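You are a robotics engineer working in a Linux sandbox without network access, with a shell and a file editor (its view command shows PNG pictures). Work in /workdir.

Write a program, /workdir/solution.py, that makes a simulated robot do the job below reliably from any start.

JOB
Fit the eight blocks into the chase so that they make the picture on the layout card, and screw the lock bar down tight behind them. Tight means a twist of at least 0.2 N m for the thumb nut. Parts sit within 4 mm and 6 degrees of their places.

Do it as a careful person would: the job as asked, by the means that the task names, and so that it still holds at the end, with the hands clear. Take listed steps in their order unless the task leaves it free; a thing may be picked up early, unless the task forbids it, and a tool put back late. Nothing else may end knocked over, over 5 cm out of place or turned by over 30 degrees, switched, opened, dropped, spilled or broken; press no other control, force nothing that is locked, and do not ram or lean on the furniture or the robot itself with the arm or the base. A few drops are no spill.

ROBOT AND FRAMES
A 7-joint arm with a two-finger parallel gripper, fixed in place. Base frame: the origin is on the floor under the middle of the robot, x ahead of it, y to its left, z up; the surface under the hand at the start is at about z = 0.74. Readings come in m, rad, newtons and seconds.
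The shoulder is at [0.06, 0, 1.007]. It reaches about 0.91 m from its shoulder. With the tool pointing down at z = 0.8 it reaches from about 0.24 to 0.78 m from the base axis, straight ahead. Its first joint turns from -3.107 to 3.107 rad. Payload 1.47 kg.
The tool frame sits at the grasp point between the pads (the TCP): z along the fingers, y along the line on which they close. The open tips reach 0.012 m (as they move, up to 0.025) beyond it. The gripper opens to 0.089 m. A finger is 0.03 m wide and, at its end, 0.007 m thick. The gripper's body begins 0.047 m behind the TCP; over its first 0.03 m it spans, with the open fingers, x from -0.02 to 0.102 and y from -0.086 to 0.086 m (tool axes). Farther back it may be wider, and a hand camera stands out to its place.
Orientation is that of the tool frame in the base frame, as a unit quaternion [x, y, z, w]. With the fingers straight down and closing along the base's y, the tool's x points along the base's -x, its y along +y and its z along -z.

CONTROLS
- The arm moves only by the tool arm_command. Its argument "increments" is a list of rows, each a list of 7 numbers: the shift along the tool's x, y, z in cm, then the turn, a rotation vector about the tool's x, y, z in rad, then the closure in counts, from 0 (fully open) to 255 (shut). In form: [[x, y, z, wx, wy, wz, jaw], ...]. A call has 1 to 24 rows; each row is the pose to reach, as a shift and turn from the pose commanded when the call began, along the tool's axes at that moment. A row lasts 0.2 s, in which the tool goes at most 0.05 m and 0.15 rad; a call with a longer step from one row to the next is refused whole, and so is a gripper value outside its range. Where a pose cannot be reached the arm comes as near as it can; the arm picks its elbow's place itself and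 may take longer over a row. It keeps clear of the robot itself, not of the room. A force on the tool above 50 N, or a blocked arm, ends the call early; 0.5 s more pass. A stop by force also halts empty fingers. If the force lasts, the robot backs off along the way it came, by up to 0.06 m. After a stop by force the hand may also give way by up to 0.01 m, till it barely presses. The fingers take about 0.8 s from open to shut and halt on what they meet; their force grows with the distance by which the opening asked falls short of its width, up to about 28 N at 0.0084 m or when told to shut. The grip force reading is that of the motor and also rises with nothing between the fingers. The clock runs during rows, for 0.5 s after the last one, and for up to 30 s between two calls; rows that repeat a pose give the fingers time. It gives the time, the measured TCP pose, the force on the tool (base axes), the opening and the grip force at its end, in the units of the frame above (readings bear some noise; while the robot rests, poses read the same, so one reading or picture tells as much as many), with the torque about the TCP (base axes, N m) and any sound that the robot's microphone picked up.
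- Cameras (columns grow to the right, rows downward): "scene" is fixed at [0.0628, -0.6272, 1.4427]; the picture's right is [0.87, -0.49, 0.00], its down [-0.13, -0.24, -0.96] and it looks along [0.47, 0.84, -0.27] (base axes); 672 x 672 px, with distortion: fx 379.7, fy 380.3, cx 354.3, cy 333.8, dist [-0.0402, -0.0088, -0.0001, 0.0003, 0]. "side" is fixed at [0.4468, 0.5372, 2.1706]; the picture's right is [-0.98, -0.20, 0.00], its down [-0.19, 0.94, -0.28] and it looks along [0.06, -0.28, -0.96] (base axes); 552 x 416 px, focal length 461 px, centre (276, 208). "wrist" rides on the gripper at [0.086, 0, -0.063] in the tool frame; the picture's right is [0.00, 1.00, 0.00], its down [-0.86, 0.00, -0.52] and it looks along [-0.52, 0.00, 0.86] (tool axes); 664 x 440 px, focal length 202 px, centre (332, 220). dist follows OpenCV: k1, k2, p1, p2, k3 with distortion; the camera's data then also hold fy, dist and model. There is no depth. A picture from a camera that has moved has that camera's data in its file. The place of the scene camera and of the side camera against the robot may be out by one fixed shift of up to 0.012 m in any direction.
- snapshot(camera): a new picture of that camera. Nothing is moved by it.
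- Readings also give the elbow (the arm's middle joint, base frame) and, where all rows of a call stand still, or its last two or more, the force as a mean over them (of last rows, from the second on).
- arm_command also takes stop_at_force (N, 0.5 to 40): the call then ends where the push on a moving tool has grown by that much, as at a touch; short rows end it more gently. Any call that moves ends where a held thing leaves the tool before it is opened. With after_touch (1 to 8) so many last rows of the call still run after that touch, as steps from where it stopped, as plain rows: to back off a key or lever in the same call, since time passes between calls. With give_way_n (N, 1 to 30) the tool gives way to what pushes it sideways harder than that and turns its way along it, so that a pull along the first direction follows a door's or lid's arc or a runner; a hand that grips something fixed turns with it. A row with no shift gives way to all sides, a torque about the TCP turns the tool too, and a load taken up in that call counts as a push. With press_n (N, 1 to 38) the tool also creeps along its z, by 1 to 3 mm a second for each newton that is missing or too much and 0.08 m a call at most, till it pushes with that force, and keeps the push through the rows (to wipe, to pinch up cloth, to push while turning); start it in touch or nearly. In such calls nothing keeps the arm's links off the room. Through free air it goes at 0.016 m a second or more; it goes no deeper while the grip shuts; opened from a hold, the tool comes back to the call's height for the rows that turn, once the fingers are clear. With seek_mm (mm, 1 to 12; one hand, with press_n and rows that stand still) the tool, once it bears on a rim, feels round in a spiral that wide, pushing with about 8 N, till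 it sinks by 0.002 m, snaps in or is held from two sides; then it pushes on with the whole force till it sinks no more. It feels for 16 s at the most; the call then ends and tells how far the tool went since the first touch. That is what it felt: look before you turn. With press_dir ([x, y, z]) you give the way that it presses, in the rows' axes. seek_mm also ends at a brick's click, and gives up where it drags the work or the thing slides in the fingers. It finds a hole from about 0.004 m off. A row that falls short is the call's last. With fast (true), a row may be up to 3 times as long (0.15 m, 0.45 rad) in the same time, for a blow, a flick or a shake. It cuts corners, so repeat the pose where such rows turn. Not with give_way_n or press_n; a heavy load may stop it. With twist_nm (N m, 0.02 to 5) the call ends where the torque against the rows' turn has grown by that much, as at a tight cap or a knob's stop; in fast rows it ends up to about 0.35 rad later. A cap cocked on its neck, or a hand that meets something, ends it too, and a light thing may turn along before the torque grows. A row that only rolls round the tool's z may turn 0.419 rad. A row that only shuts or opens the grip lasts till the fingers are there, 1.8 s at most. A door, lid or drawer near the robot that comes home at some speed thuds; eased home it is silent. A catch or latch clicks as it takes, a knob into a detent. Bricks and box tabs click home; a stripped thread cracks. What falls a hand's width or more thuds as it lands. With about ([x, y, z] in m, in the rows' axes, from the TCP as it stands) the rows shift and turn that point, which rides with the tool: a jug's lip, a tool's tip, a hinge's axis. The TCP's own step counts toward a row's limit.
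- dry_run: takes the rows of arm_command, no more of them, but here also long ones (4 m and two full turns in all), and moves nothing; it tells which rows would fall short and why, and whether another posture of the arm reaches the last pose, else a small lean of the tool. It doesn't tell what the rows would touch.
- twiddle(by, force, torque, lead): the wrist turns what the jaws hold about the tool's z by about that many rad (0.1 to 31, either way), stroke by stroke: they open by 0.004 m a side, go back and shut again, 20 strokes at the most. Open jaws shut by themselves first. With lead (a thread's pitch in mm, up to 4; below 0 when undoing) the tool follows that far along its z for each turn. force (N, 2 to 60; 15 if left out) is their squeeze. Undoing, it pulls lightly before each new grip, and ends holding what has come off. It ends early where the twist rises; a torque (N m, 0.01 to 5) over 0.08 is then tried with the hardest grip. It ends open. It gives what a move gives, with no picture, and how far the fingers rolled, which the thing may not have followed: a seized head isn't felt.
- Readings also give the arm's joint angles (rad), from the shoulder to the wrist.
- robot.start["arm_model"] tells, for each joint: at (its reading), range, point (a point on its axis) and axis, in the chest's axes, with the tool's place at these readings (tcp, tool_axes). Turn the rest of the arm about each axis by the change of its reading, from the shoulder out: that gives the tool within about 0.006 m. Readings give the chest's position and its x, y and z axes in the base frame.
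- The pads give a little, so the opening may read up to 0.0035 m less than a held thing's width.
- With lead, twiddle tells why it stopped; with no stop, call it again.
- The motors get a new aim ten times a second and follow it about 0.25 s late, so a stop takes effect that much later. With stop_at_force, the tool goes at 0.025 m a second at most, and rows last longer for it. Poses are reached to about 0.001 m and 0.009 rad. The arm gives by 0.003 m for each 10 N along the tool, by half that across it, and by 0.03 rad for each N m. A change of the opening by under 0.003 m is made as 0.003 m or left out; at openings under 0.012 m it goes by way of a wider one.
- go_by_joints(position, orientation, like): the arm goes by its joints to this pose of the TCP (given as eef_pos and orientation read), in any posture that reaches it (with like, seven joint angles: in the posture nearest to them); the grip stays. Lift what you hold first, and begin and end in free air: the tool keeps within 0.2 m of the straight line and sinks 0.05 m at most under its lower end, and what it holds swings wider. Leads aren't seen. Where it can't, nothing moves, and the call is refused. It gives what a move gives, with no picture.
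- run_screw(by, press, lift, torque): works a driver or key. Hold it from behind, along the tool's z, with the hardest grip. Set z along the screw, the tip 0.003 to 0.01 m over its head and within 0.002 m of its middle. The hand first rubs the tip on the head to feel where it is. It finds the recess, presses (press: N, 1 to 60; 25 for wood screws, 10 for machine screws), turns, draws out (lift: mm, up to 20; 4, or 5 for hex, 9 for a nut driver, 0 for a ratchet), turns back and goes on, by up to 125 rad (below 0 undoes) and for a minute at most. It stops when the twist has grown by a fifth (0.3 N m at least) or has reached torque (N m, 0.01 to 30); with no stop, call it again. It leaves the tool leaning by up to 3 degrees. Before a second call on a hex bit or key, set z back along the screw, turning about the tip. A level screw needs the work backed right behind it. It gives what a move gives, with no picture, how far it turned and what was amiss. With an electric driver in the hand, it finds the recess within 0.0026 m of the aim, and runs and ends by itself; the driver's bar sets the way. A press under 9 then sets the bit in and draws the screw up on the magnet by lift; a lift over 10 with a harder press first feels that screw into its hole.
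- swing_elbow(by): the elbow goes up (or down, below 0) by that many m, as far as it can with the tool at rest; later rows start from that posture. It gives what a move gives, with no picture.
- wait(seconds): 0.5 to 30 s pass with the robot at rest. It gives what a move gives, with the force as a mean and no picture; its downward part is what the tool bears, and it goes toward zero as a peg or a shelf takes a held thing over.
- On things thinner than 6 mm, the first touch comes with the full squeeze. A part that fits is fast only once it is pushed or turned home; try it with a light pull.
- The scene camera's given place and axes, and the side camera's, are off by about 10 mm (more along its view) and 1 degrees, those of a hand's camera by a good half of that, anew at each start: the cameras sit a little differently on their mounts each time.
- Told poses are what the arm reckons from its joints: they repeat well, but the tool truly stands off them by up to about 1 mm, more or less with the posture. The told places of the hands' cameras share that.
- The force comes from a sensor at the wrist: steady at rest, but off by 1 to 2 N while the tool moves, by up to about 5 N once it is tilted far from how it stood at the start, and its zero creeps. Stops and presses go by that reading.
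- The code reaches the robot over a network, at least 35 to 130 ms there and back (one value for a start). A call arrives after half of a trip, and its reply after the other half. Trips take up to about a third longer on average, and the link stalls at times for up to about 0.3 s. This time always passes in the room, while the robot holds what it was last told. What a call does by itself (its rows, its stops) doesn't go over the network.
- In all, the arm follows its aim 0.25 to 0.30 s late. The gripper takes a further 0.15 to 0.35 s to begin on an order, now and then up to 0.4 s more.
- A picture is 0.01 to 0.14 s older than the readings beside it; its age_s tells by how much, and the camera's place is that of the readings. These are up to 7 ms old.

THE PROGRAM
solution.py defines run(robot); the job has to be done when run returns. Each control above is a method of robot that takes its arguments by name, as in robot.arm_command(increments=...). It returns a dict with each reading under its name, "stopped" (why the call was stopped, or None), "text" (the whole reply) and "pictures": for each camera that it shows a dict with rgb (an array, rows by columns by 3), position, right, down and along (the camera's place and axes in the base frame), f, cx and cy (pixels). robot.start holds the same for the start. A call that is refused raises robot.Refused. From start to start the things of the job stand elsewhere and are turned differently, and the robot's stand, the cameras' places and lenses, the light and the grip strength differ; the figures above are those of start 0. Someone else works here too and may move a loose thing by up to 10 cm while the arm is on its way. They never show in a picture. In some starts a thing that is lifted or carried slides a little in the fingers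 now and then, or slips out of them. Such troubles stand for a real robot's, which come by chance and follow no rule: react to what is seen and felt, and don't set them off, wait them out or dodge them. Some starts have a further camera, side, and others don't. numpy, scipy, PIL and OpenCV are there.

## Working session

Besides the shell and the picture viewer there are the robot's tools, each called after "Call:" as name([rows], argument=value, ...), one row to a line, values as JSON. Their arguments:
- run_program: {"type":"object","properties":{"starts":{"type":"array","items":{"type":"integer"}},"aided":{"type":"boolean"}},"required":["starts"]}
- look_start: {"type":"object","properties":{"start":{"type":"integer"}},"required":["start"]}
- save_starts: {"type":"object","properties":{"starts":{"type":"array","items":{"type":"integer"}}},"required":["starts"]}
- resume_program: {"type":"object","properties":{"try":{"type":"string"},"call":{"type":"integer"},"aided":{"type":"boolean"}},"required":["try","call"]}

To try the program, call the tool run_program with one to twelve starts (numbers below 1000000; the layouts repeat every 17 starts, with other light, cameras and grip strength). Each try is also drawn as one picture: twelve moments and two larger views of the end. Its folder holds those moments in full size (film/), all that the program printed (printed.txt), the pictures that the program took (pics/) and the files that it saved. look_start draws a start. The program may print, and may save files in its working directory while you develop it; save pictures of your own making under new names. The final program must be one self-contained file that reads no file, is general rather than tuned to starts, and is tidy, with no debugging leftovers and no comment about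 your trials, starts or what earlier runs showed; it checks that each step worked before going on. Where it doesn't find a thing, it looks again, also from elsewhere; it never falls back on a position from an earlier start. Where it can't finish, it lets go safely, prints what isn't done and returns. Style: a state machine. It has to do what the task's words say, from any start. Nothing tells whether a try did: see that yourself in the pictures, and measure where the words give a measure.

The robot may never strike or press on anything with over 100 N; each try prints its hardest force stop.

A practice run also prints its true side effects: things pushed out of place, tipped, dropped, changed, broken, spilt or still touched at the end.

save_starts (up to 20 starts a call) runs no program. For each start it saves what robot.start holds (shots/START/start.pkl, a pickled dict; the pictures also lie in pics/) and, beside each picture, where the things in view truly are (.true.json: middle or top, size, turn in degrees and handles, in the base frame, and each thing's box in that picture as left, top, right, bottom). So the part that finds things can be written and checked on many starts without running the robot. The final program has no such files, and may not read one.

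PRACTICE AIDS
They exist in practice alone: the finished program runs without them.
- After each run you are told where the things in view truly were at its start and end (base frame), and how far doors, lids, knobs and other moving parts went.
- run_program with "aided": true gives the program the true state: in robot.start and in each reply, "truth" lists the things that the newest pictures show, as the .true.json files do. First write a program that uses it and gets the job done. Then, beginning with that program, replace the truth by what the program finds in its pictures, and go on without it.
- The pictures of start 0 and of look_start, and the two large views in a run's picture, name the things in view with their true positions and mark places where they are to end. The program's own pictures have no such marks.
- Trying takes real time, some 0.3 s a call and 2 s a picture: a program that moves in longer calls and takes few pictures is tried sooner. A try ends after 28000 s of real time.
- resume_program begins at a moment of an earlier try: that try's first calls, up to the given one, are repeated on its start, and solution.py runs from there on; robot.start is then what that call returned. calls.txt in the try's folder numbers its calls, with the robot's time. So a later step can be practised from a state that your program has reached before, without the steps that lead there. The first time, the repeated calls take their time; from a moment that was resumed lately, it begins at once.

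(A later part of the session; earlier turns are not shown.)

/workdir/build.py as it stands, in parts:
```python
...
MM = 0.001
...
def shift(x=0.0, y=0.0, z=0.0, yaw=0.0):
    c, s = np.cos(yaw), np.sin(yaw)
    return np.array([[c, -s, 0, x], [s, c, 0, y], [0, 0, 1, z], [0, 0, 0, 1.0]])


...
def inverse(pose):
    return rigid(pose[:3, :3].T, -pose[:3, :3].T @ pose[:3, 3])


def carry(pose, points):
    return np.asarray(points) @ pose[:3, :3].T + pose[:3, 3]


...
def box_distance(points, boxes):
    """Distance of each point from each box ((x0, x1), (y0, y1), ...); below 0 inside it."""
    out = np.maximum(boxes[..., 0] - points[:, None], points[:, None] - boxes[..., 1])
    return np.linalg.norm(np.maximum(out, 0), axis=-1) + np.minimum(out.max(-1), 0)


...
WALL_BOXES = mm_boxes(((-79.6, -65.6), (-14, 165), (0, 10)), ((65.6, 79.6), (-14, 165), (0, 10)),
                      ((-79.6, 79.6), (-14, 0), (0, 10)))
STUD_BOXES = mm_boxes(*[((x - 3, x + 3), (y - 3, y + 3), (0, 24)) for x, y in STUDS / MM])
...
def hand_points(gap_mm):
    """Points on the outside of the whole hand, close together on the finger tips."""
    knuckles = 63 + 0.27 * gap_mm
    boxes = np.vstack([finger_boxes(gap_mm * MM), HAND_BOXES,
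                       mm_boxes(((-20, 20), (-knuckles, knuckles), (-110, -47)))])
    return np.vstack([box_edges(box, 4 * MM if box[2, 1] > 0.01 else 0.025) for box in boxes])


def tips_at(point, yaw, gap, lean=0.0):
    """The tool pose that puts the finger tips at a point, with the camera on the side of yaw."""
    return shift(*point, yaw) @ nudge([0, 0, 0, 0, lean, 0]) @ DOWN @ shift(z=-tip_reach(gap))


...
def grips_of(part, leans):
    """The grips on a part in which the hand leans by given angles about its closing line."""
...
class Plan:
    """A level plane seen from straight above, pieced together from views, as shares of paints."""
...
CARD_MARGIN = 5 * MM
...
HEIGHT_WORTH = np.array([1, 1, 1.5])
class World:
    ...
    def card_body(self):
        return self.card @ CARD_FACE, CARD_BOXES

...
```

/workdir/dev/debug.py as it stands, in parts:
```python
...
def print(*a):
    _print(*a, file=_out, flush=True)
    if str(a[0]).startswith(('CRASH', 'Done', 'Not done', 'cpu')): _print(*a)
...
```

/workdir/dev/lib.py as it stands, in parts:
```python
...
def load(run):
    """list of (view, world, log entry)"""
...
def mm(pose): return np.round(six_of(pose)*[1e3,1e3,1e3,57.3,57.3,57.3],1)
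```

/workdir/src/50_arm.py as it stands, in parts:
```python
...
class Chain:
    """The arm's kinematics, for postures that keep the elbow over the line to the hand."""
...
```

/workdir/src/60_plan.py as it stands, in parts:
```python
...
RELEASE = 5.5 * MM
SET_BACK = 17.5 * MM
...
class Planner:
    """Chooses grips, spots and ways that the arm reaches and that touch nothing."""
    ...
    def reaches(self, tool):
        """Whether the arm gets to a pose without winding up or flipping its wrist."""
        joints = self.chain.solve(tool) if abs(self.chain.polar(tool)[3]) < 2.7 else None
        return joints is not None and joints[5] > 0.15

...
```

```bash
cd /workdir && cat src/45_tumble.py src/50_arm.py; cat dev/debug.py dev/drop.py dev/brief.sh dev/t9.py dev/lib.py dev/ed.py dev/mk.sh
```

```text
# --------------------------------------------------------------------------- tumbled parts

def surface_weights():
    """How well each paint suits each surface; on a part, another part's paint counts half."""
    return np.float32([[1 if paint in paints else 0.5 * (paints != BARE and paint not in BARE)
                        for paints in SURFACES.values()] for paint in PAINTS])


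class Clues:
    """How much better each surface explains each pixel of a view than the known things do."""

    def __init__(self, view, world):
        self.view = view
        suits = paint_shares(view.raw * view.eye.gains) @ surface_weights()
        pixels = np.stack(np.meshgrid(*map(np.arange, view.size)), -1)
        camera = view.pose[:3, 3]
        rays = np.dstack([(pixels - view.centre) / view.focal, np.ones(pixels.shape[:2])])
        rays = rays @ view.pose[:3, :3].T
        self.depth = (world.table - camera[2]) / np.minimum(rays[..., 2], -0.01)
        usable = (view.open_pixels([world.card_body()])
                  * world.on_table((camera + self.depth[..., None] * rays)[..., :2]))
        known = suits[..., 0].copy()
        for part in [None] + [part for part in world.parts if part.pose is not None]:
            body = (part.pose, part.boxes) if part else (world.chase, CHASE_BOXES)
            depth = np.full(known.shape, np.inf)
            covered = view.open_pixels([body]) < usable
            depth[covered] = view.hits(camera + rays[covered], [body])
            front = depth < self.depth
            self.depth[front] = depth[front]
            if part and front.any():
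                skin, _, surfaces = skin_of(part, 2 * MM)
                spots = carry(inverse(part.pose), camera + depth[front, None] * rays[front])
                known[front] = suits[front, surfaces[cKDTree(skin).query(spots)[1]]]
        self.gains = np.float32((suits - known[..., None]) * usable[..., None])
        self.usable = usable
        self.blurred = lru_cache(maxsize=None)(
            lambda blur: cv2.GaussianBlur(self.gains, (0, 0), blur))

    def unexplained(self, points):
        """How much the view lacks at some points, and whether it shows them at all."""
        column, row = np.clip(np.rint(self.view.project(points)), 0, self.view.size - 1).T
        pixel = row.astype(int), column.astype(int)
        return self.gains.max(-1)[pixel], self.usable[pixel]

    def support(self, turns, origins, skin, blur):
        """For each of many poses of a skin: the gain in pixels that it would bring."""
        view, (points, areas, surfaces) = self.view, skin
        camera = inverse(view.pose)
        turns, origins = np.float32(camera[:3, :3] @ turns), np.float32(carry(camera, origins))
        x, y, depth = (turns @ points.T + origins[..., None]).transpose(1, 0, 2)
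        scale = np.float32(view.focal) / np.maximum(depth, 0.02)
        facing = -np.einsum("mi,mij->mj", origins, turns) @ areas.T - np.sum(areas * points, 1)
        column, row = (np.clip(way * scale + np.float32(middle + 0.5), 0, size - 1).astype(int)
                       for way, middle, size in zip((x, y), view.centre, view.size))
        pixel = row * view.size[0] + column
        size = np.maximum(facing, 0) * scale ** 3 * (depth < self.depth.take(pixel) + 3 * MM)
        gains = self.blurred(blur).take(pixel * len(SURFACES) + surfaces)
        return np.sum(size * gains, 1) / view.focal


def likely_spots(world, clues, middle, half):
    """Points in space, each with the weight of the sign that a lost part lies there."""
    line = np.arange(-half, half, 4 * MM)
    points = np.stack(np.meshgrid(middle[0] + line, middle[1] + line,
                                  world.table + np.array([12, 22, 33, 45]) * MM), -1)
    lack, shown = np.sum([one.unexplained(points.reshape(-1, 3)) for one in clues], 0)
    sign = cv2.blur((lack / (shown + 0.3)).reshape(points.shape[:3]), (5, 5))
    return points.reshape(-1, 3), sign.ravel()


class Tumble:
    """Finds how a part lies, in any pose, by trying very many against the clues of some views."""
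    HALF = 0.11

    def __init__(self, world, part, clues, middle):
        self.world, self.part, self.clues, self.middle = world, part, clues, middle
        self.chance = np.random.default_rng(part.tries)
        self.centre = skin_of(part, 5 * MM)[0].mean(0)
        line = np.arange(-self.HALF, self.HALF, MM)
        self.ground = world.heights(middle + np.stack(np.meshgrid(line, line, indexing="ij"), -1))

    def rest(self, turns, centres):
        """Raise centres till the part sinks into nothing."""
        points = (self.part.corners - self.centre) @ turns.transpose(0, 2, 1)
        cell = (points[..., :2] + centres[:, None, :2] - self.middle + self.HALF) / MM
        cell = np.clip(np.rint(cell).astype(int), 0, len(self.ground) - 1)
        least = (self.ground[cell[..., 0], cell[..., 1]] - points[..., 2]).max(1)
        return np.c_[centres[:, :2], np.maximum(centres[:, 2], least)]

    def scores(self, turns, centres, spacing, blur):
        """The gain of each pose; as things come to rest low, height counts against it."""
        skin, origins = skin_of(self.part, spacing), centres - turns @ self.centre
        gain = np.concatenate([
            sum(one.support(turns[first:first + 200], origins[first:first + 200], skin, blur)
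                for one in self.clues) for first in range(0, len(turns), 200)])
        return gain * np.exp((self.world.table - centres[:, 2]) / 0.15)

    def guesses(self, count):
        spots, sign = likely_spots(self.world, self.clues, self.middle, 0.06)
        odds = np.maximum(sign, 1e-3) ** 5
        centres = spots[self.chance.choice(len(spots), count, p=odds / odds.sum())]
        side, yaw = self.chance.uniform(-np.pi, np.pi, (2, count))
        tilt = self.chance.choice(np.radians([0, 15, 30, 45, 70, 90, 90, 125, 180]), count)
        side = np.where(tilt > 1.5, np.round(side / (np.pi / 4)) * np.pi / 4, side)
        turns = Rotation.from_euler("zxz", np.c_[side, tilt, yaw]).as_matrix()
        return turns, self.rest(turns, centres * [1, 1, 0])

    def climb(self, turns, centres, step, brood, *look):
        """Let each pose give way to the best of some poses near it."""
        count = len(turns)
        moves = self.chance.normal(0, step, (count, brood, 6))
        moves *= self.chance.random(moves.shape) < 0.5
        moves[:, 0] = 0
        moves = moves.reshape(-1, 6)
        lever = np.std(self.part.corners, 0)
        lever = np.sqrt(np.sum(lever ** 2) - lever ** 2)
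        turns = turns.repeat(brood, 0) @ Rotation.from_rotvec(moves[:, 3:] / lever).as_matrix()
        centres = centres.repeat(brood, 0) + moves[:, :3]
        centres[1::2, 2] = 0
        centres = self.rest(turns, centres)
        scores = self.scores(turns, centres, *look)
        best = np.arange(count) * brood + scores.reshape(count, brood).argmax(1)
        return turns[best], centres[best], scores[best]

    def solve(self):
        """The best pose's gain, that gain as a share of the part's image, and the pose."""
        turns, centres = self.guesses(6000)
        scores = self.scores(turns, centres, 7 * MM, 3.0)
        for keep, step, brood, spacing, blur in ((200, 4, 6, 7, 3.0), (50, 2.5, 12, 5, 2.0),
                                                 (12, 1.3, 30, 3, 1.0), (3, 0.6, 60, 2, 0.7)):
            best = np.argsort(-scores)[:keep]
            turns, centres = turns[best], centres[best]
            for _ in range(10):
                turns, centres, scores = self.climb(turns, centres, step * MM, brood,
                                                    spacing * MM, blur)
        best = np.argmax(scores)
        area = np.linalg.norm(skin_of(self.part, 5 * MM)[1], axis=1).sum() / 4
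        size = sum(area * one.view.focal ** 2 / np.sum((one.view.pose[:3, 3] - centres[best]) ** 2)
                   for one in self.clues)
        pose = rigid(turns[best], centres[best] - turns[best] @ self.centre)
        return scores[best], scores[best] / size, pose


# --------------------------------------------------------------------------- the arm

class Chain:
    """The arm's kinematics, for postures that keep the elbow over the line to the hand."""

    def __init__(self, start):
        model = start["arm_model"]
        chest = rigid(np.array(start["chest axes"]).T, start["chest position"])
        self.at = np.array(model["at"])
        self.range = np.array(model["range"])
        self.points = carry(chest, model["point"])
        self.axes = np.array(model["axis"]) @ chest[:3, :3].T
        self.axes /= np.linalg.norm(self.axes, axis=1, keepdims=True)
        axes = Rotation.from_matrix(np.array(model["tool_axes"]).T).as_matrix()
        self.tool = chest @ rigid(axes, model["tcp"])
        self.shoulder = self.points[1]

    def polar(self, pose):
        """A tool pose as distance, bearing, height, twist of the wrist and two angles of lean."""
        x, y = pose[:2, 3] - self.shoulder[:2]
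        upright = shift(yaw=-np.arctan2(y, x)) @ pose @ DOWN
        lean = np.cross([0, 0, 1], upright[:3, 2]) / np.sinc(tilt_of(upright) / np.pi)
        twist = yaw_of(nudge([0, 0, 0, *-lean]) @ upright)
        return np.array([np.hypot(x, y), np.arctan2(y, x), pose[2, 3], twist, *lean[:2]])

    def posed(self, polar):
        distance, bearing, height, twist, *lean = polar
        return (shift(*self.shoulder[:2], 0, bearing) @ nudge([distance, 0, height, *lean, 0])
                @ shift(yaw=twist) @ DOWN)

    def sweep(self, start, goal):
        """Poses, a row apart, on the way round the shoulder between two polar poses."""
        way = np.abs(goal - start)
        length = np.linalg.norm([way[0], way[1] * max(start[0], goal[0]), way[2]])
        turn = abs((goal - start)[[1, 3]].sum()) + np.linalg.norm(way[4:]) + 0.5 * way[1]
        count = int(max(length / 0.03, turn / 0.12)) + 1
        return [self.posed(start + (goal - start) * (row + 1) / count) for row in range(count)]

    def forward(self, joints):
        """The tool pose and the point and axis of each joint."""
        turns = Rotation.from_rotvec(self.axes * (joints - self.at)[:, None]).as_matrix()
        link, points, axes = np.eye(4), [], []
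        for turn, point, axis in zip(turns, self.points, self.axes):
            points.append(link[:3, :3] @ point + link[:3, 3])
            axes.append(link[:3, :3] @ axis)
            link = link @ rigid(turn, point - turn @ point)
        return link @ self.tool, np.array(points), np.array(axes)

    def solve(self, pose):
        """Joint angles that reach a pose with ease and keep the wrist off the table, or None."""
        _, bearing, _, twist, _, _ = self.polar(pose)
        joints = np.array([bearing, 0.3, 0, 1.9, 0, 0.95, -twist])
        for _ in range(25):
            tool, points, axes = self.forward(joints)
            turn = cv2.Rodrigues(pose[:3, :3] @ tool[:3, :3].T)[0].ravel()
            error = np.r_[pose[:3, 3] - tool[:3, 3], 0.3 * turn]
            if np.abs(error).max() < 1e-4:
                joints[6] = wrap(joints[6])
                room = np.minimum(joints - self.range[:, 0], self.range[:, 1] - joints)
                easy = room.min() > 0.1 and room[6] > 0.3 and joints[3] > 0.72
                return joints if easy and points[3:, 2].min() > TABLE + 0.115 else None
            slopes = np.vstack([np.cross(axes, tool[:3, 3] - points).T, 0.3 * axes.T])
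            slopes[:, 2] = 0
            step = slopes.T @ np.linalg.solve(slopes @ slopes.T + 1e-5 * np.eye(6), error)
            joints = joints + step * min(1, 0.4 / np.abs(step).max())
        return None


JAW_GAPS = np.array([0, 7.9, 16.1, 22.8, 32.9, 43.9, 54.0, 67.9, 78.0, 88.8]) * MM
JAW_COUNTS = np.array([255, 230, 210, 190, 160, 130, 100, 60, 30, 0])


class Arm:
    """Moves in base-frame poses, on top of the robot's relative rows."""

    def __init__(self, robot):
        self.robot = robot
        self.chain = Chain(robot.start)
        self.note(robot.start)
        self.aim = self.tool
        self.camera = carry(inverse(self.tool), robot.start["pictures"]["wrist"]["position"])
        self.jaw = int(np.interp(self.gap, JAW_GAPS, JAW_COUNTS))

    def note(self, reply):
        self.reply = reply
        self.tool = rigid(Rotation.from_quat(reply["orientation"]).as_matrix(), reply["eef_pos"])
        self.gap = reply["finger_gap"]
        self.joints = np.array(reply["joint angles"])
        self.force = np.array(reply["force"])

    def follow(self, poses, **options):
        """Go through poses, a row each. Tells whether the last one was reached."""
        for first in range(0, len(poses), 24):
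            batch = np.array([self.aim] + list(poses[first:first + 24]))
            rows = [np.r_[six_of(inverse(self.aim) @ pose) * [100, 100, 100, 1, 1, 1]].tolist()
                    + [self.jaw] for pose in batch[1:]]
            self.note(self.robot.arm_command(increments=rows, **options))
            if self.reply["stopped"]:
                self.aim = self.tool
                return False
            free = np.abs(self.force * [1, 1, 0.6]).max() < 1.5
            self.aim = between(batch[-1], self.tool, 0.2 * free)
        return True

    def line(self, goal, step=0.02, **options):
        way = six_of(inverse(self.aim) @ goal)
        count = int(max(np.linalg.norm(way[:3]) / step, np.linalg.norm(way[3:]) / 0.12)) + 1
        return self.follow([between(self.aim, goal, (row + 1) / count) for row in range(count)],
                           **options)

    def feel(self, goal, force=3.0, step=2 * MM):
        """Move slowly toward a goal. Tells whether something was met on the way."""
        return not self.line(goal, step, stop_at_force=force)

    def settle(self, goal, tolerance=0.45 * MM):
        """Go to a goal in free air and trim away what the motors' steps leave over."""
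        self.line(goal, 0.01)
        for _ in range(5):
            miss = six_of(inverse(self.tool) @ goal)
            if np.abs(miss * [1, 1, 0.6, 0.06, 0.06, 0.08]).max() < tolerance:
                return
            aim = self.aim @ nudge(0.7 * miss)
            self.follow([aim])
            self.aim = aim

    def roll(self, angle, step, **options):
        """Turn about the tool's z. Tells whether the turn went all the way."""
        count = int(abs(angle) / step) + 1
        return self.follow([self.aim @ shift(yaw=angle * (row + 1) / count)
                            for row in range(count)], **options)

    def open_to(self, gap):
        self.jaw = int(round(np.interp(gap, JAW_GAPS, JAW_COUNTS)))
        self.work_fingers()

    def work_fingers(self):
        self.note(self.robot.arm_command(increments=[[0, 0, 0, 0, 0, 0, self.jaw]]))

    def jump(self, goal):
        """Go by the joints to a goal in free air, ending with the elbow up."""
        joints = self.chain.solve(goal)
        self.note(self.robot.go_by_joints(
            position=goal[:3, 3].tolist(), like=joints.tolist(),
            orientation=Rotation.from_matrix(goal[:3, :3]).as_quat().tolist()))
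        self.aim = self.tool if self.reply["stopped"] else goal
        return not self.reply["stopped"]

    def snapshot(self, eye):
        """A view of the hand camera, taken once the arm is at rest."""
        for _ in range(3):
            view = View(self.robot.snapshot(camera="wrist")["pictures"]["wrist"],
                        self.tool, self.gap, eye)
            if np.linalg.norm(view.told[:3, 3] - carry(self.tool, self.camera)) < 0.4 * MM:
                break
            self.note(self.robot.wait(seconds=0.5))
        return view


# ---- development only
import pickle as _pk, time as _tm, traceback as _tb
np.set_printoptions(suppress=True, linewidth=200, precision=1)
_LOG = []; _S = dict(job=None, truth=None, calls=0, state='')
def _mm(pose): return np.round(six_of(pose) * [1e3, 1e3, 1e3, 57.3, 57.3, 57.3], 1)
_out = open('dbg.txt', 'w') if __name__ != 'solution' else None; _print = print
def print(*a):
    _print(*a, file=_out, flush=True)
    if str(a[0]).startswith(('CRASH', 'Done', 'Not done', 'cpu')): _print(*a)
class _Spy:
    def __init__(s, r): s._r = r
    def __getattr__(s, n):
        a = getattr(s._r, n)
        if n in ('start', 'Refused'): return a
        def f(*x, **k):
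            o = a(*x, **k); _S['calls'] += 1
            if n == 'snapshot': _S['truth'] = o.get('truth'); _S['pic'] = dict(o['pictures']['wrist']); _S['pic']['rgb'] = cv2.imencode('.jpg', np.uint8(_S['pic']['rgb']), [cv2.IMWRITE_JPEG_QUALITY, 98, cv2.IMWRITE_JPEG_SAMPLING_FACTOR, cv2.IMWRITE_JPEG_SAMPLING_FACTOR_444])[1].ravel()
            j = _S['job']
            if n not in ('snapshot',) and (o.get('stopped') or any(q in k for q in ('stop_at_force', 'press_n', 'twist_nm', 'torque'))):
                where = ''
                if j.world.chase is not None and j.part is not None:
                    T = rigid(Rotation.from_quat(o['orientation']).as_matrix(), o['eef_pos'])
                    where = _mm(inverse(j.world.chase @ j.part.home) @ T @ (j.hold if j.hold is not None else DOWN))
                    F = np.array(o['force']) @ j.world.chase[:3, :3]
                    st = (o.get('stopped') or '')
                    print(f"    #{_S['calls']} {n[:4]} {where} F{F} gap {o['finger_gap']*1e3:.1f}", 'TWIST%s' % k['twist_nm'] if 'torque grew' in st else 'TOUCH' if 'changed by as much' in st else st[:150])
            return o
        return f
_look = Job.look
def look(s):
    v = _look(s); w = s.world
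    _LOG.append(dict(tag=_S['state'], pic=_S['pic'], p=v.tool[:3, 3], R=v.tool[:3, :3], gap=s.arm.gap, q=s.arm.joints, truth=_S['truth'], call=_S['calls'],
                     mount=w.eye.mount, gains=w.eye.gains, chase=w.chase, card=w.card, table=w.table, hold=s.hold, part=s.part and s.part.name, width=s.grip and s.grip.width,
                     poses=[(p.pose, p.fitted) for p in w.parts], tumbled=[p.tumbled for p in w.parts]))
    return v
Job.look = look
_see = Job.see_hold
def see_hold(s, view):
    h = s.hold; ok = _see(s, view); print('    hold', ok, 'change', _mm(inverse(h) @ s.hold)); return ok
Job.see_hold = see_hold
_solve = Tumble.solve
def solve(s):
    r = _solve(s); t = [(np.round(np.array(t['centre'])*1e3), t.get('tilt', 0)) for t in (_S['truth'] or []) if t['name'] in s.part.name and np.linalg.norm(t['centre'][:2] - r[2][:2, 3]) < .15]
    print('    tumble', s.part.name, 'share %.2f' % r[1], 'tilt %.0f' % np.degrees(tilt_of(r[2])), carry(r[2], (s.part.corners.max(0) + s.part.corners.min(0)) / 2) * 1e3, 'true', *[x for y in t for x in y], 'chase', carry(inverse(s.world.chase), r[2][:3, 3]) * 1e3)
    _LOG[-1].setdefault('finds', []).append((s.part.name, r)); return r
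Tumble.solve = solve
def _wrap(name):
    f = getattr(Job, name)
    def g(s):
        _S['state'] = name
        if name not in ('choose',): print(f"[{s.arm.reply['clock']:.0f}s #{_S['calls']} v{len(_LOG)}] {name} {s.part.name if s.part else ''}", (f'w{s.grip.width*1e3:.0f} back{s.grip.set_back*1e3:.0f} aside{int(s.aside)} tumbled{int(s.part.tumbled)} {s.grip.tool[:3,3]*1e3} yaw {s.grip.yaw*57.3:.0f} lean {s.grip.lean*57.3:.0f} tilt {tilt_of(s.arm.tool@DOWN)*57.3:.0f}' if name == 'grasp' else ''), (f'q {np.round(s.arm.joints,1)}' if name in('grasp','seat_block') else ''))
        r = f(s)
        if name == 'calibrate': print('    mount', _mm(s.world.eye.mount), 'table %.4f' % s.world.table, 'card', _mm(inverse(s.world.chase) @ s.world.card), 'missing', [p.name for p in s.world.parts if p.pose is None])
        if name == 'inspect' and s.part.pose is not None: print('    offset', _mm(inverse(s.world.chase @ s.part.home) @ s.part.pose))
        return r
    setattr(Job, name, g)
for _n in 'locate calibrate survey choose approach grasp bring seat_block seat_bar start_nut screw_nut inspect push_home set_aside recover finish review hunt reach_nut'.split():
    if hasattr(Job, _n): _wrap(_n)
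def run(robot):
    job = Job(_Spy(robot)); _S['job'] = job; t0 = _tm.process_time()
    try: job.run()
    except Exception: print('CRASH', _tb.format_exc())
    finally:
        w = job.world
        print('cpu', round(_tm.process_time() - t0), 'views', len(_LOG))
        if w.chase is not None: print('CHASE', *np.round([*w.chase[:3, 3], yaw_of(w.chase)], 5).tolist())
        _pk.dump(_LOG, open('log.pkl', 'wb'))

# ---- practice: let parts fall on purpose, to exercise the recovery
_follow = Arm.follow; _D = dict(done={}, rng=None)
def follow(s, poses, **o):
    j = _S['job']
    if _S['state'] == 'bring' and j.hold is not None and len(poses) > 4 and _D['done'].get(j.part.name, 0) < (2 if j.part.kind == 'nut' else 1):
        if _D['rng'] is None: _D['rng'] = np.random.default_rng(int(abs(j.world.eye.mount[0, 3]) * 1e7))
        _D['done'][j.part.name] = _D['done'].get(j.part.name, 0) + 1
        d = np.array([min(footprint_distance(carry(inverse(p) @ T @ j.hold, j.part.corners), b).min() for p, b in j.world.part_bodies(j.part) + [(j.world.chase, WALL_BOXES)]) for T in poses[:-1]])
        w = (d < -0.002) + (.5 if j.part.kind == 'nut' else .02); k = _D['rng'].choice(len(w), p=w / w.sum())
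        _follow(s, poses[:k] + [between(poses[max(k - 1, 0)], poses[k], _D['rng'].random())]); s.open_to(j.grip.width + .008); s.line(raised(s.aim, .03)); s.open_to(0); print('    DROP')
        return False
    return _follow(s, poses, **o)
Arm.follow = follow
# brief.sh RUN : troubles, finds and rescue grasps
grep -v "^    #\|approach\|hold True\|\] bring\|\] recover\|inspect\|offset\|seat_b\|DROP\|set_aside\|slipped" runs/$1/dbg.txt | grep -v "aside0" | sed 's/ block//g; s/ q \[.*//; s/  */ /g' | cut -c1-${2:-170}
from lib import *
for run,i in (('016_start27',35),('016_start33',41)):
    V=load(run);v=V[i];w=v.w;p=v.part
    for u in V: u.eye=w.eye
    w.table_plan=Plan(V[:5],w.chase[:2,3],.65,w.table)
    pl=Planner(w,Chain(pickle.load(open('/workdir/shots/%d/start.pkl'%(int(run[-2:])%17),'rb'))))
    t=time.time()
    if i==35:
        p.pose=None;C=[Clues(u,w) for u in V[i:i+3]];w.adopt(p,Tumble(w,p,C,np.array([.413,.155])).solve()[2],V[i:i+3])
        q,g=pl.clearing(p);print(q.name,p.tumbled,g.lean,g.width,rest_tilt(q,g),pl.chain.solve(q.pose@g.tool),time.time()-t)
        print(mm(g.tool),g.yaw,len(pl.free_spots(q,v.tool)),len(pl.fitting_grips(q)),Grip(tips_at([0,0,0],.5,.02,.3),0,0).yaw,Grip(tips_at([0,0,0],.5,.02,.3),0,0).lean);s=pl.parking(q,g,v.tool);print(mm(s),pl.chain.solve(s@g.tool),time.time()-t)
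    else:
        G=pl.fitting_grips(p);print(p.name,[(mm(g.tool)[:3],round(g.lean,2),round(g.yaw,1),g.set_back) for g in G],time.time()-t)
        for q in w.parts[:8]: q.pose=w.chase@q.home;q.fitted=True
        print(len(pl.fitting_grips(w.bar)));w.bar.pose=w.chase@w.bar.home
        print([np.degrees(pl.stroke(n)) for n in w.parts[9:]])
import glob,pickle,sys,os,time
exec(compile(''.join(open(f).read() for f in sorted(glob.glob('/workdir/src/*.py'))),'/workdir/build.py','exec'))
open('/workdir/build.py','w').write(''.join(open(f).read() for f in sorted(glob.glob('/workdir/src/*.py'))))
np.set_printoptions(suppress=True,linewidth=180,precision=3)
def old_views(run,eye):
    L=pickle.load(open(f'/workdir/runs/{run}/log.pkl','rb'));out=[]
    for l in L:
        v=View(l['pic'],rigid(l['R'],l['p']),l['gap'],eye);v.tag=l['tag'];v.truth=l['truth'];v.q=l['q'];out.append(v)
    return out
def eye1():
    e=Eye();g=pickle.load(open('/workdir/dev/g1.pkl','rb'));e.mount=nudge([g['c%d'%i] for i in range(6)]);return e
def grid(ims,cols):
    ims=list(ims)
    while len(ims)%cols: ims.append(ims[0]*0)
    return np.vstack([np.hstack(ims[i:i+cols]) for i in range(0,len(ims),cols)])
def save(name,rgb): cv2.imwrite('/workdir/view/'+name,np.uint8(np.clip(rgb,0,255))[:,:,::-1])
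def truth_pose(t):
    p=shift(*t['centre'][:2],t['foot_top_z'][0],np.radians(t['yaw']))
    return p@shift(0,0.005) if t['name']=='lock bar' else p
def all_truth(V):
    T={}
    for v in V:
        for t in v.truth: T[(t['name'],round(t['centre'][0],2),round(t['centre'][1],2))]=t
    return list(T.values())
RUNS=[os.path.basename(r) for r in sorted(glob.glob('/workdir/runs/00[78]_*'))]
def crop(v,P,half=40,s=5,fit=None):
    c=np.round(v.project(np.array([P]))[0]);M=np.float32([[s,0,-(c[0]-half)*s],[0,s,-(c[1]-half)*s]])
    im=cv2.warpAffine(v.raw,M,(2*half*s,2*half*s),flags=cv2.INTER_CUBIC)
    if fit is not None and len(fit.trace.points):
        t=fit.trace;m=t.misses(fit.pose)
        for u,p,mm in zip(t.pixels,v.project(carry(fit.pose,t.points)),m):
            cv2.circle(im,tuple(np.int32((u-c+half)*s)),1,(0,255,0) if abs(mm)<.8 else (255,0,0),-1)
            if abs(mm)>=.8: cv2.circle(im,tuple(np.int32((p-c+half)*s)),1,(255,255,255),-1)
        cv2.putText(im,f'{fit.agreement:.2f}',(4,16),0,.6,(255,255,255),2)
    return im
def load(run):
    """list of (view, world, log entry)"""
    out=[]
    for l in pickle.load(open(f'/workdir/runs/{run}/log.pkl','rb')):
        w=World.__new__(World);w.__dict__.update(_W.__dict__);w.eye=Eye();w.parts=[replace(p,pose=a,fitted=b) for p,(a,b) in zip(_W.parts,l['poses'])]
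        w.eye.mount,w.eye.gains,w.chase,w.card,w.table=l['mount'],l['gains'],l['chase'],l['card'],l['table']
        w.table_plan=l.get('plan') or (out[-1].w.table_plan if out else None)
        pic=dict(l['pic'])
        if pic['rgb'].ndim==1: pic['rgb']=cv2.imdecode(pic['rgb'],1)
        v=View(pic,rigid(l['R'],l['p']),l['gap'],w.eye);v.tag=l['tag'];v.truth=l['truth'];v.l=l;v.w=w
        v.part=next((p for p in w.parts if p.name==l['part']),None);out.append(v)
    return out
_W=World()
def mm(pose): return np.round(six_of(pose)*[1e3,1e3,1e3,57.3,57.3,57.3],1)
def sub(p,a,b,cnt=1):
    s=open(p).read(); assert a in s,(p,a); open(p,'w').write(s.replace(a,b,cnt))
def cut(p,a,b,new=''):
    s=open(p).read(); i=s.index(a); j=s.index(b,i) if b else len(s); open(p,'w').write(s[:i]+new+s[j:])
import glob
H,T,V,W,A,P,J=[glob.glob('/workdir/src/%d_*.py'%n)[0] for n in (10,20,30,40,50,60,70)];D='/workdir/dev/debug.py'
cd /workdir; cat src/*.py dev/debug.py $1 > solution.py; python3 -c "import solution"
```

```bash
cd /workdir && grep -n "hook" runs/017_start27/dbg.txt | head -12; grep -n "hook" runs/017_start33/dbg.txt | head -30 | cut -c1-200; grep offset runs/017_start27/dbg.txt | tail -8; ls runs | tail -30; cat > dev/t10.py <<'EOF'
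from lib import *
def planner(run,i):
    V=load(run);v=V[i];w=v.w
    for u in V[:5]: u.eye=w.eye
    w.table_plan=Plan(V[:5],w.chase[:2,3],.65,w.table)
    w.bar=w.parts[8]
    return V,v,w,Planner(w,Chain(pickle.load(open('/workdir/shots/%d/start.pkl'%(int(run.split('start')[1])%17),'rb'))))
def why(w,tool,gap,left):
    out={}
    pts=carry(tool,hand_points(round(gap/MM)))
    card,b=w.card_body();out['card']=(box_distance(carry(inverse(card),pts),b).min()-CARD_MARGIN)*1e3
    for n,(pose,b) in [('stud',(w.chase,STUD_BOXES)),('wall',(w.chase,WALL_BOXES))]+[(p.name,(p.pose,p.boxes)) for p in w.parts if p.pose is not None and p not in left]:
        out[n]=box_distance(carry(inverse(pose),pts)*HEIGHT_WORTH,b*HEIGHT_WORTH[:,None]).min()*1e3
    return {k:round(float(x),1) for k,x in out.items() if x<5}
if __name__=='__main__':
  for run in ('017_start27','017_start33'):
    V,v,w,pl=planner(run,-1);p=w.parts[7]
    for q in w.parts[:8]: print(q.name,q.fitted,q.pose is not None and mm(inverse(w.chase@q.home)@q.pose))
    for g in grips_of(p,(0.0,)):
        if abs(np.sin(g.yaw))<.1:
            t=w.chase@shift(y=SET_BACK)@p.home@g.tool
            print(mm(g.tool)[:3],round(g.yaw,1),g.width,why(w,t,g.width+RELEASE,[p]),why(w,t,g.width,[p]),pl.reaches(t))
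    if run[-2:]=='33':
        back=p.boxes[:,1,1].max()
        for place in np.arange(-35,36,10)*MM:
            point = carry(inverse(w.chase) @ p.pose, [place, back + 16 * MM, 0])
            for yaw in (0,np.pi):
                t=w.chase @ tips_at([*point[:2], 5 * MM], yaw, 0.0);print(point*1e3,yaw,why(w,t,0,[p]),pl.reaches(t))
EOF
cd dev && python3 t10.py
```

```text
253:[1100s #777 v135] approach hook block  
254:[1107s #780 v136] grasp hook block w26 back0 aside1 tumbled0 [ 4.  13.  37.5] yaw 180 lean -0 tilt 0 q [ 1.  -0.3 -1.7  2.4 -0.5  0.7  0.6]
256:[1122s #797 v138] set_aside hook block  
259:[1134s #808 v139] approach hook block  
260:[1137s #811 v140] grasp hook block w26 back0 aside1 tumbled0 [ 4.  13.  37.5] yaw 180 lean -0 tilt 0 q [ 1.  -0.4 -1.8  2.4 -0.6  0.7  0.4]
262:[1145s #818 v142] set_aside hook block  
265:[1154s #824 v143] approach hook block  
266:[1160s #832 v144] grasp hook block w26 back0 aside1 tumbled0 [ 4.  13.  37.5] yaw 180 lean -0 tilt 0 q [ 1.  -0.4 -1.8  2.4 -0.6  0.7  0.4]
268:[1173s #846 v146] set_aside hook block  
271:[1186s #857 v147] approach hook block  
272:[1188s #860 v148] grasp hook block w26 back0 aside1 tumbled0 [ 4.  13.  37.5] yaw 180 lean -0 tilt 0 q [ 1.  -0.4 -1.8  2.4 -0.6  0.7  0.4]
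274:[1197s #867 v150] set_aside hook block  
256:[1195s #920 v134] approach hook block  
257:[1206s #928 v135] grasp hook block w26 back18 aside0 tumbled0 [ 4.  13.  37.5] yaw 180 lean -0 tilt 0 q [ 0.4  0.2 -0.2  2.3  0.1  0.7  1.2]
259:[1224s #948 v137] bring hook block  
261:Trouble: the hook block slipped out of the fingers
262:[1233s #952 v137] recover hook block  
263:[1235s #954 v137] hunt hook block  
264:    tumble hook block share 0.76 tilt 17 [489.3 309.6 758.8] true [490. 309. 758.] 16 chase [109.8 113.2  -2.3]
265:[1266s #981 v141] approach hook block  
266:[1277s #984 v142] grasp hook block w26 back0 aside1 tumbled1 [ 4.  13.  37.5] yaw 180 lean -0 tilt 18 q [ 0.2  0.5  0.3  1.8  0.2  1.  -0.5]
268:[1285s #989 v142] set_aside hook block  
271:[1296s #995 v143] review hook block  
272:[1309s #1002 v145] approach hook block  
273:[1316s #1005 v146] grasp hook block w26 back18 aside0 tumbled0 [ 4.  13.  37.5] yaw 180 lean -0 tilt 0 q [ 0.4  0.4  0.1  2.  -0.   0.8 -0. ]
275:[1332s #1022 v148] bring hook block  
277:Trouble: the hook block slipped out of the fingers
278:[1334s #1023 v148] recover hook block  
279:[1336s #1025 v148] hunt hook block  
280:    tumble hook block share 0.74 tilt 18 [494. 302. 759.] true [494. 302. 758.] 17 chase [118.2 109.3  -2.1]
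281:[1370s #1049 v152] approach hook block  
282:[1381s #1053 v153] grasp hook block w26 back0 aside1 tumbled1 [10.  13.  37.5] yaw 180 lean -0 tilt 18 q [ 0.1  0.6  0.4  1.7  0.   1.1 -0.7]
284:[1389s #1058 v153] set_aside hook block  
287:[1403s #1068 v154] review hook block  
288:[1423s #1085 v156] approach hook block  
289:[1430s #1088 v157] grasp hook block w26 back18 aside0 tumbled0 [ 4.  13.  37.5] yaw 180 lean -0 tilt 0 q [ 0.3  0.4  0.1  2.  -0.1  0.8  0. ]
291:[1446s #1105 v159] bring hook block  
293:[1454s #1112 v160] seat_block hook block  q [ 0.4  0.4  0.6  2.  -0.3  0.8 -1.4]
299:[1466s #1120 v160] inspect hook block  
301:[1468s #1123 v161] approach hook block  
302:[1483s #1132 v162] grasp hook block w26 back18 aside0 tumbled0 [ 2.3 13.  39.4] yaw -0 lean -9 tilt 8 q [ 0.8  0.4  0.2  2.  -0.3  0.8  1.8]
304:[1496s #1146 v164] bring hook block  
    offset [-0.3 -0.   0.1  0.   0.  -0.1]
    offset [-0.5 -0.1  0.1  0.   0.   0. ]
    offset [ 0.4  0.1  0.2  0.   0.  -0.2]
    offset [-0.8 -1.  -0.1  0.   0.  -0.1]
    offset [ 0.8 -1.1 -0.2  0.   0.  -0.2]
    offset [-0.4 -1.2  0.1  0.   0.   0. ]
    offset [ 0.9 -0.6  0.1  0.   0.  -0.1]
007_start22
008_start20
008_start23
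008_start24
008_start25
008_start26
008_start28
008_start29
008_start30
008_start31
008_start32
009_start19
010_start19
011_start19
012_start19
013_start19
014_start19
015_start17
015_start22
015_start23
016_start18
016_start19
016_start21
016_start25
016_start26
016_start27
016_start30
016_start33
017_start27
017_start33
short block True [ 0.7  1.4  1.9  0.   0.  -0.3]
small square block True [-0.7  0.1  0.7  0.   0.   0.5]
corner block True [ 0.8  1.4  1.4  0.   0.  -0.6]
long block True [-1.4 -0.3 -0.1  0.   0.  -0.1]
branch block True [-0.9 -0.  -0.3  0.   0.   0.5]
zigzag block True [-0.9  3.4 -0.1  0.   0.   0.4]
large square block True [ 0.9 -0.6  0.1  0.   0.  -0.1]
hook block False [ 302.5  -65.9  -10.    -0.    -0.  -134.7]
[-32.   0.  35.] 3.1 0.05160000000000001 {'stud': -2.0, 'zigzag block': -0.8} {'stud': -2.0, 'wall': 3.8, 'zigzag block': 1.7} True
[-32.   0.  35.] -0.0 0.05160000000000001 {'stud': -2.0, 'zigzag block': -0.8} {'stud': -2.0, 'wall': 3.8, 'zigzag block': 1.7} True
[-30.   0.  35.] 3.1 0.05160000000000001 {'stud': 0.0, 'zigzag block': -0.8} {'stud': -1.7, 'wall': 3.8, 'zigzag block': 1.2} True
[-30.   0.  35.] -0.0 0.05160000000000001 {'stud': 0.0, 'zigzag block': -0.8} {'stud': -1.7, 'wall': 3.8, 'zigzag block': 1.2} True
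[-28.   0.  35.] 3.1 0.05160000000000001 {'stud': 0.2, 'zigzag block': -0.9} {'stud': -1.7, 'wall': 3.8, 'zigzag block': -0.8} True
[-28.   0.  35.] -0.0 0.05160000000000001 {'stud': 0.2, 'zigzag block': -0.9} {'stud': -1.7, 'wall': 3.8, 'zigzag block': -0.8} True
[-26.   0.  35.] 3.1 0.05160000000000001 {'stud': 0.2, 'zigzag block': -2.8} {'stud': -1.7, 'wall': 3.8, 'zigzag block': -2.8} True
[-26.   0.  35.] -0.0 0.05160000000000001 {'stud': 0.2, 'zigzag block': -2.8} {'stud': -1.7, 'wall': 3.8, 'zigzag block': -2.8} True
[-24.   0.  35.] 3.1 0.05160000000000001 {'stud': 0.2, 'zigzag block': -4.8} {'stud': -1.5, 'wall': 3.9, 'zigzag block': -4.8} True
[-24.   0.  35.] -0.0 0.05160000000000001 {'stud': 0.2, 'zigzag block': -4.8} {'stud': -1.5, 'wall': 3.9, 'zigzag block': -4.8} True
[-22.   0.  35.] 3.1 0.05160000000000001 {'stud': 0.2, 'zigzag block': -6.8} {'stud': -1.7, 'wall': 4.6, 'zigzag block': -6.8} True
[-22.   0.  35.] -0.0 0.05160000000000001 {'stud': 0.2, 'zigzag block': -6.8} {'stud': -1.7, 'wall': 4.6, 'zigzag block': -6.8} True
[-20.   0.  35.] 3.1 0.05160000000000001 {'stud': 0.2, 'zigzag block': -8.8} {'stud': -1.2, 'zigzag block': -8.8} True
[-20.   0.  35.] -0.0 0.05160000000000001 {'stud': 0.2, 'zigzag block': -8.8} {'stud': -1.2, 'zigzag block': -8.8} True
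[-18.   0.  35.] 3.1 0.05160000000000001 {'stud': 0.2, 'zigzag block': -10.8} {'stud': -1.7, 'zigzag block': -10.8} True
[-18.   0.  35.] -0.0 0.05160000000000001 {'stud': 0.2, 'zigzag block': -10.8} {'stud': -1.7, 'zigzag block': -10.8} True
[ 4.  13.  37.5] 3.1 0.025600000000000005 {'stud': 4.0, 'zigzag block': -1.0} {'stud': 4.0, 'zigzag block': 1.5} True
[ 4.  13.  37.5] -0.0 0.025600000000000005 {'stud': 4.0, 'zigzag block': -1.0} {'stud': 4.0, 'zigzag block': 1.5} True
[ 6.  13.  37.5] 3.1 0.025600000000000005 {'zigzag block': -1.0} {'zigzag block': 1.5} True
[ 6.  13.  37.5] -0.0 0.025600000000000005 {'zigzag block': -1.0} {'zigzag block': 1.5} True
[ 8.  13.  37.5] 3.1 0.025600000000000005 {'zigzag block': -1.1} {'zigzag block': 1.4} True
[ 8.  13.  37.5] -0.0 0.025600000000000005 {'zigzag block': -1.1} {'zigzag block': 1.4} True
[10.  13.  37.5] 3.1 0.025600000000000005 {'zigzag block': -1.1} {'zigzag block': 1.4} True
[10.  13.  37.5] -0.0 0.025600000000000005 {'zigzag block': -1.1} {'zigzag block': 1.4} True
[12.  13.  37.5] 3.1 0.025600000000000005 {'zigzag block': -1.1} {'zigzag block': 1.4} True
[12.  13.  37.5] -0.0 0.025600000000000005 {'zigzag block': -1.1} {'zigzag block': 1.4} True
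[14.  13.  37.5] 3.1 0.025600000000000005 {'zigzag block': -1.1} {'zigzag block': 1.4} True
[14.  13.  37.5] -0.0 0.025600000000000005 {'zigzag block': -1.1} {'zigzag block': 1.4} True
[16.  13.  37.5] 3.1 0.025600000000000005 {'zigzag block': -1.1} {'zigzag block': 1.4} True
[16.  13.  37.5] -0.0 0.025600000000000005 {'zigzag block': -1.1} {'zigzag block': 1.4} True
[18.  13.  37.5] 3.1 0.025600000000000005 {'zigzag block': -1.1} {'zigzag block': 1.4} True
[18.  13.  37.5] -0.0 0.025600000000000005 {'zigzag block': -1.1} {'zigzag block': 1.4} True
[20.  13.  37.5] 3.1 0.025600000000000005 {'zigzag block': -1.1} {'zigzag block': 1.4} True
[20.  13.  37.5] -0.0 0.025600000000000005 {'zigzag block': -1.1} {'zigzag block': 1.4} True
[22.  13.  37.5] 3.1 0.025600000000000005 {'zigzag block': -1.1, 'large square block': 3.1} {'zigzag block': 1.4, 'large square block': 3.1} True
[22.  13.  37.5] -0.0 0.025600000000000005 {'zigzag block': -1.1, 'large square block': 3.1} {'zigzag block': 1.4, 'large square block': 3.1} True
[24.  13.  37.5] 3.1 0.025600000000000005 {'zigzag block': -1.1, 'large square block': 1.1} {'zigzag block': 1.4, 'large square block': 1.1} True
[24.  13.  37.5] -0.0 0.025600000000000005 {'zigzag block': -1.1, 'large square block': 1.1} {'zigzag block': 1.4, 'large square block': 1.1} True
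[26.  13.  37.5] 3.1 0.025600000000000005 {'zigzag block': -1.1, 'large square block': -0.9} {'zigzag block': 1.4, 'large square block': -0.9} True
[26.  13.  37.5] -0.0 0.025600000000000005 {'zigzag block': -1.1, 'large square block': -0.9} {'zigzag block': 1.4, 'large square block': -0.9} True
[28.  13.  37.5] 3.1 0.025600000000000005 {'zigzag block': -1.1, 'large square block': -2.9} {'zigzag block': 1.4, 'large square block': -2.9} True
[28.  13.  37.5] -0.0 0.025600000000000005 {'zigzag block': -1.1, 'large square block': -2.9} {'zigzag block': 1.4, 'large square block': -2.9} True
[30.  13.  37.5] 3.1 0.025600000000000005 {'zigzag block': -1.1, 'large square block': -4.9} {'zigzag block': 1.3, 'large square block': -4.9} True
[30.  13.  37.5] -0.0 0.025600000000000005 {'zigzag block': -1.1, 'large square block': -4.9} {'zigzag block': 1.3, 'large square block': -4.9} True
[32.  13.  37.5] 3.1 0.025600000000000005 {'zigzag block': -1.1, 'large square block': -6.9} {'zigzag block': 1.4, 'large square block': -6.9} True
[32.  13.  37.5] -0.0 0.025600000000000005 {'zigzag block': -1.1, 'large square block': -6.9} {'zigzag block': 1.4, 'large square block': -6.9} True
short block True [-0.   3.   2.3  0.   0.   0.2]
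small square block True [ 0.8  2.   1.8  0.   0.  -0.2]
corner block True [-0.3  2.3  1.9  0.   0.  -0.6]
long block True [-0.8 -1.5 -0.4  0.   0.   0. ]
branch block True [ 1.  -1.6 -0.7  0.   0.  -0.3]
zigzag block True [ 1.6 -0.5 -0.6  0.   0.  -0.3]
large square block True [ 0.8 -1.1  0.   0.   0.  -0.3]
hook block False False
[-32.   0.  35.] 3.1 0.05160000000000001 {'stud': -2.0, 'zigzag block': 2.8} {'stud': -2.0, 'wall': 3.8} True
[-32.   0.  35.] -0.0 0.05160000000000001 {'stud': -2.0, 'zigzag block': 2.8} {'stud': -2.0, 'wall': 3.8} True
[-30.   0.  35.] 3.1 0.05160000000000001 {'stud': 0.0, 'zigzag block': 2.9} {'stud': -1.7, 'wall': 3.8, 'zigzag block': 3.9} True
[-30.   0.  35.] -0.0 0.05160000000000001 {'stud': 0.0, 'zigzag block': 2.9} {'stud': -1.7, 'wall': 3.8, 'zigzag block': 3.9} True
[-28.   0.  35.] 3.1 0.05160000000000001 {'stud': 0.2, 'zigzag block': 1.9} {'stud': -1.7, 'wall': 3.8, 'zigzag block': 1.9} True
[-28.   0.  35.] -0.0 0.05160000000000001 {'stud': 0.2, 'zigzag block': 1.9} {'stud': -1.7, 'wall': 3.8, 'zigzag block': 1.9} True
[-26.   0.  35.] 3.1 0.05160000000000001 {'stud': 0.2, 'zigzag block': -0.1} {'stud': -1.7, 'wall': 3.8, 'zigzag block': -0.1} True
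[-26.   0.  35.] -0.0 0.05160000000000001 {'stud': 0.2, 'zigzag block': -0.1} {'stud': -1.7, 'wall': 3.8, 'zigzag block': -0.1} True
[-24.   0.  35.] 3.1 0.05160000000000001 {'stud': 0.2, 'zigzag block': -2.1} {'stud': -1.5, 'wall': 3.9, 'zigzag block': -2.1} True
[-24.   0.  35.] -0.0 0.05160000000000001 {'stud': 0.2, 'zigzag block': -2.1} {'stud': -1.5, 'wall': 3.9, 'zigzag block': -2.1} True
[-22.   0.  35.] 3.1 0.05160000000000001 {'stud': 0.2, 'zigzag block': -4.1} {'stud': -1.7, 'wall': 4.6, 'zigzag block': -4.1} True
[-22.   0.  35.] -0.0 0.05160000000000001 {'stud': 0.2, 'zigzag block': -4.1} {'stud': -1.7, 'wall': 4.6, 'zigzag block': -4.1} True
[-20.   0.  35.] 3.1 0.05160000000000001 {'stud': 0.2, 'zigzag block': -6.1} {'stud': -1.3, 'zigzag block': -6.1} True
[-20.   0.  35.] -0.0 0.05160000000000001 {'stud': 0.2, 'zigzag block': -6.1} {'stud': -1.2, 'zigzag block': -6.1} True
[-18.   0.  35.] 3.1 0.05160000000000001 {'stud': 0.2, 'zigzag block': -8.1} {'stud': -1.7, 'zigzag block': -8.1} True
[-18.   0.  35.] -0.0 0.05160000000000001 {'stud': 0.2, 'zigzag block': -8.1} {'stud': -1.7, 'zigzag block': -8.1} True
[ 4.  13.  37.5] 3.1 0.025600000000000005 {'stud': 4.0, 'zigzag block': 3.0} {'stud': 4.0} True
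[ 4.  13.  37.5] -0.0 0.025600000000000005 {'stud': 4.0, 'zigzag block': 3.0} {'stud': 4.0} True
[ 6.  13.  37.5] 3.1 0.025600000000000005 {'zigzag block': 3.0} {} True
[ 6.  13.  37.5] -0.0 0.025600000000000005 {'zigzag block': 3.0} {} True
[ 8.  13.  37.5] 3.1 0.025600000000000005 {'zigzag block': 3.0} {} True
[ 8.  13.  37.5] -0.0 0.025600000000000005 {'zigzag block': 3.0} {} True
[10.  13.  37.5] 3.1 0.025600000000000005 {'zigzag block': 3.0} {} True
[10.  13.  37.5] -0.0 0.025600000000000005 {'zigzag block': 3.0} {} True
[12.  13.  37.5] 3.1 0.025600000000000005 {'zigzag block': 3.0} {} True
[12.  13.  37.5] -0.0 0.025600000000000005 {'zigzag block': 3.0} {} True
[14.  13.  37.5] 3.1 0.025600000000000005 {'zigzag block': 3.0} {} True
[14.  13.  37.5] -0.0 0.025600000000000005 {'zigzag block': 3.0} {} True
[16.  13.  37.5] 3.1 0.025600000000000005 {'zigzag block': 3.0} {} True
[16.  13.  37.5] -0.0 0.025600000000000005 {'zigzag block': 3.0} {} True
[18.  13.  37.5] 3.1 0.025600000000000005 {'zigzag block': 3.0} {} True
[18.  13.  37.5] -0.0 0.025600000000000005 {'zigzag block': 3.0} {} True
[20.  13.  37.5] 3.1 0.025600000000000005 {'zigzag block': 3.1, 'large square block': 5.0} {'large square block': 5.0} True
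[20.  13.  37.5] -0.0 0.025600000000000005 {'zigzag block': 3.1, 'large square block': 5.0} {'large square block': 5.0} True
[22.  13.  37.5] 3.1 0.025600000000000005 {'zigzag block': 3.1, 'large square block': 3.0} {'large square block': 3.0} True
[22.  13.  37.5] -0.0 0.025600000000000005 {'zigzag block': 3.1, 'large square block': 3.0} {'large square block': 3.0} True
[24.  13.  37.5] 3.1 0.025600000000000005 {'zigzag block': 3.1, 'large square block': 1.0} {'large square block': 1.0} True
[24.  13.  37.5] -0.0 0.025600000000000005 {'zigzag block': 3.1, 'large square block': 1.0} {'large square block': 1.0} True
[26.  13.  37.5] 3.1 0.025600000000000005 {'zigzag block': 3.1, 'large square block': -1.0} {'large square block': -1.0} True
[26.  13.  37.5] -0.0 0.025600000000000005 {'zigzag block': 3.1, 'large square block': -1.0} {'large square block': -1.0} True
[28.  13.  37.5] 3.1 0.025600000000000005 {'zigzag block': 3.1, 'large square block': -3.0} {'large square block': -3.0} True
[28.  13.  37.5] -0.0 0.025600000000000005 {'zigzag block': 3.1, 'large square block': -3.0} {'large square block': -3.0} True
[30.  13.  37.5] 3.1 0.025600000000000005 {'zigzag block': 3.1, 'large square block': -5.0} {'large square block': -5.0} True
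[30.  13.  37.5] -0.0 0.025600000000000005 {'zigzag block': 3.1, 'large square block': -5.0} {'large square block': -5.0} True
[32.  13.  37.5] 3.1 0.025600000000000005 {'zigzag block': 3.1, 'large square block': -7.0} {'large square block': -7.0} True
[32.  13.  37.5] -0.0 0.025600000000000005 {'zigzag block': 3.1, 'large square block': -7.0} {'large square block': -7.0} TrueTraceback (most recent call last):
  File "/workdir/dev/t10.py", line 26, in <module>
    point = carry(inverse(w.chase) @ p.pose, [place, back + 16 * MM, 0])
                  ~~~~~~~~~~~~~~~~~^~~~~~~~
ValueError: matmul: Input operand 1 does not have enough dimensions (has 0, gufunc core with signature (n?,k),(k,m?)->(n?,m?) requires 1)
```

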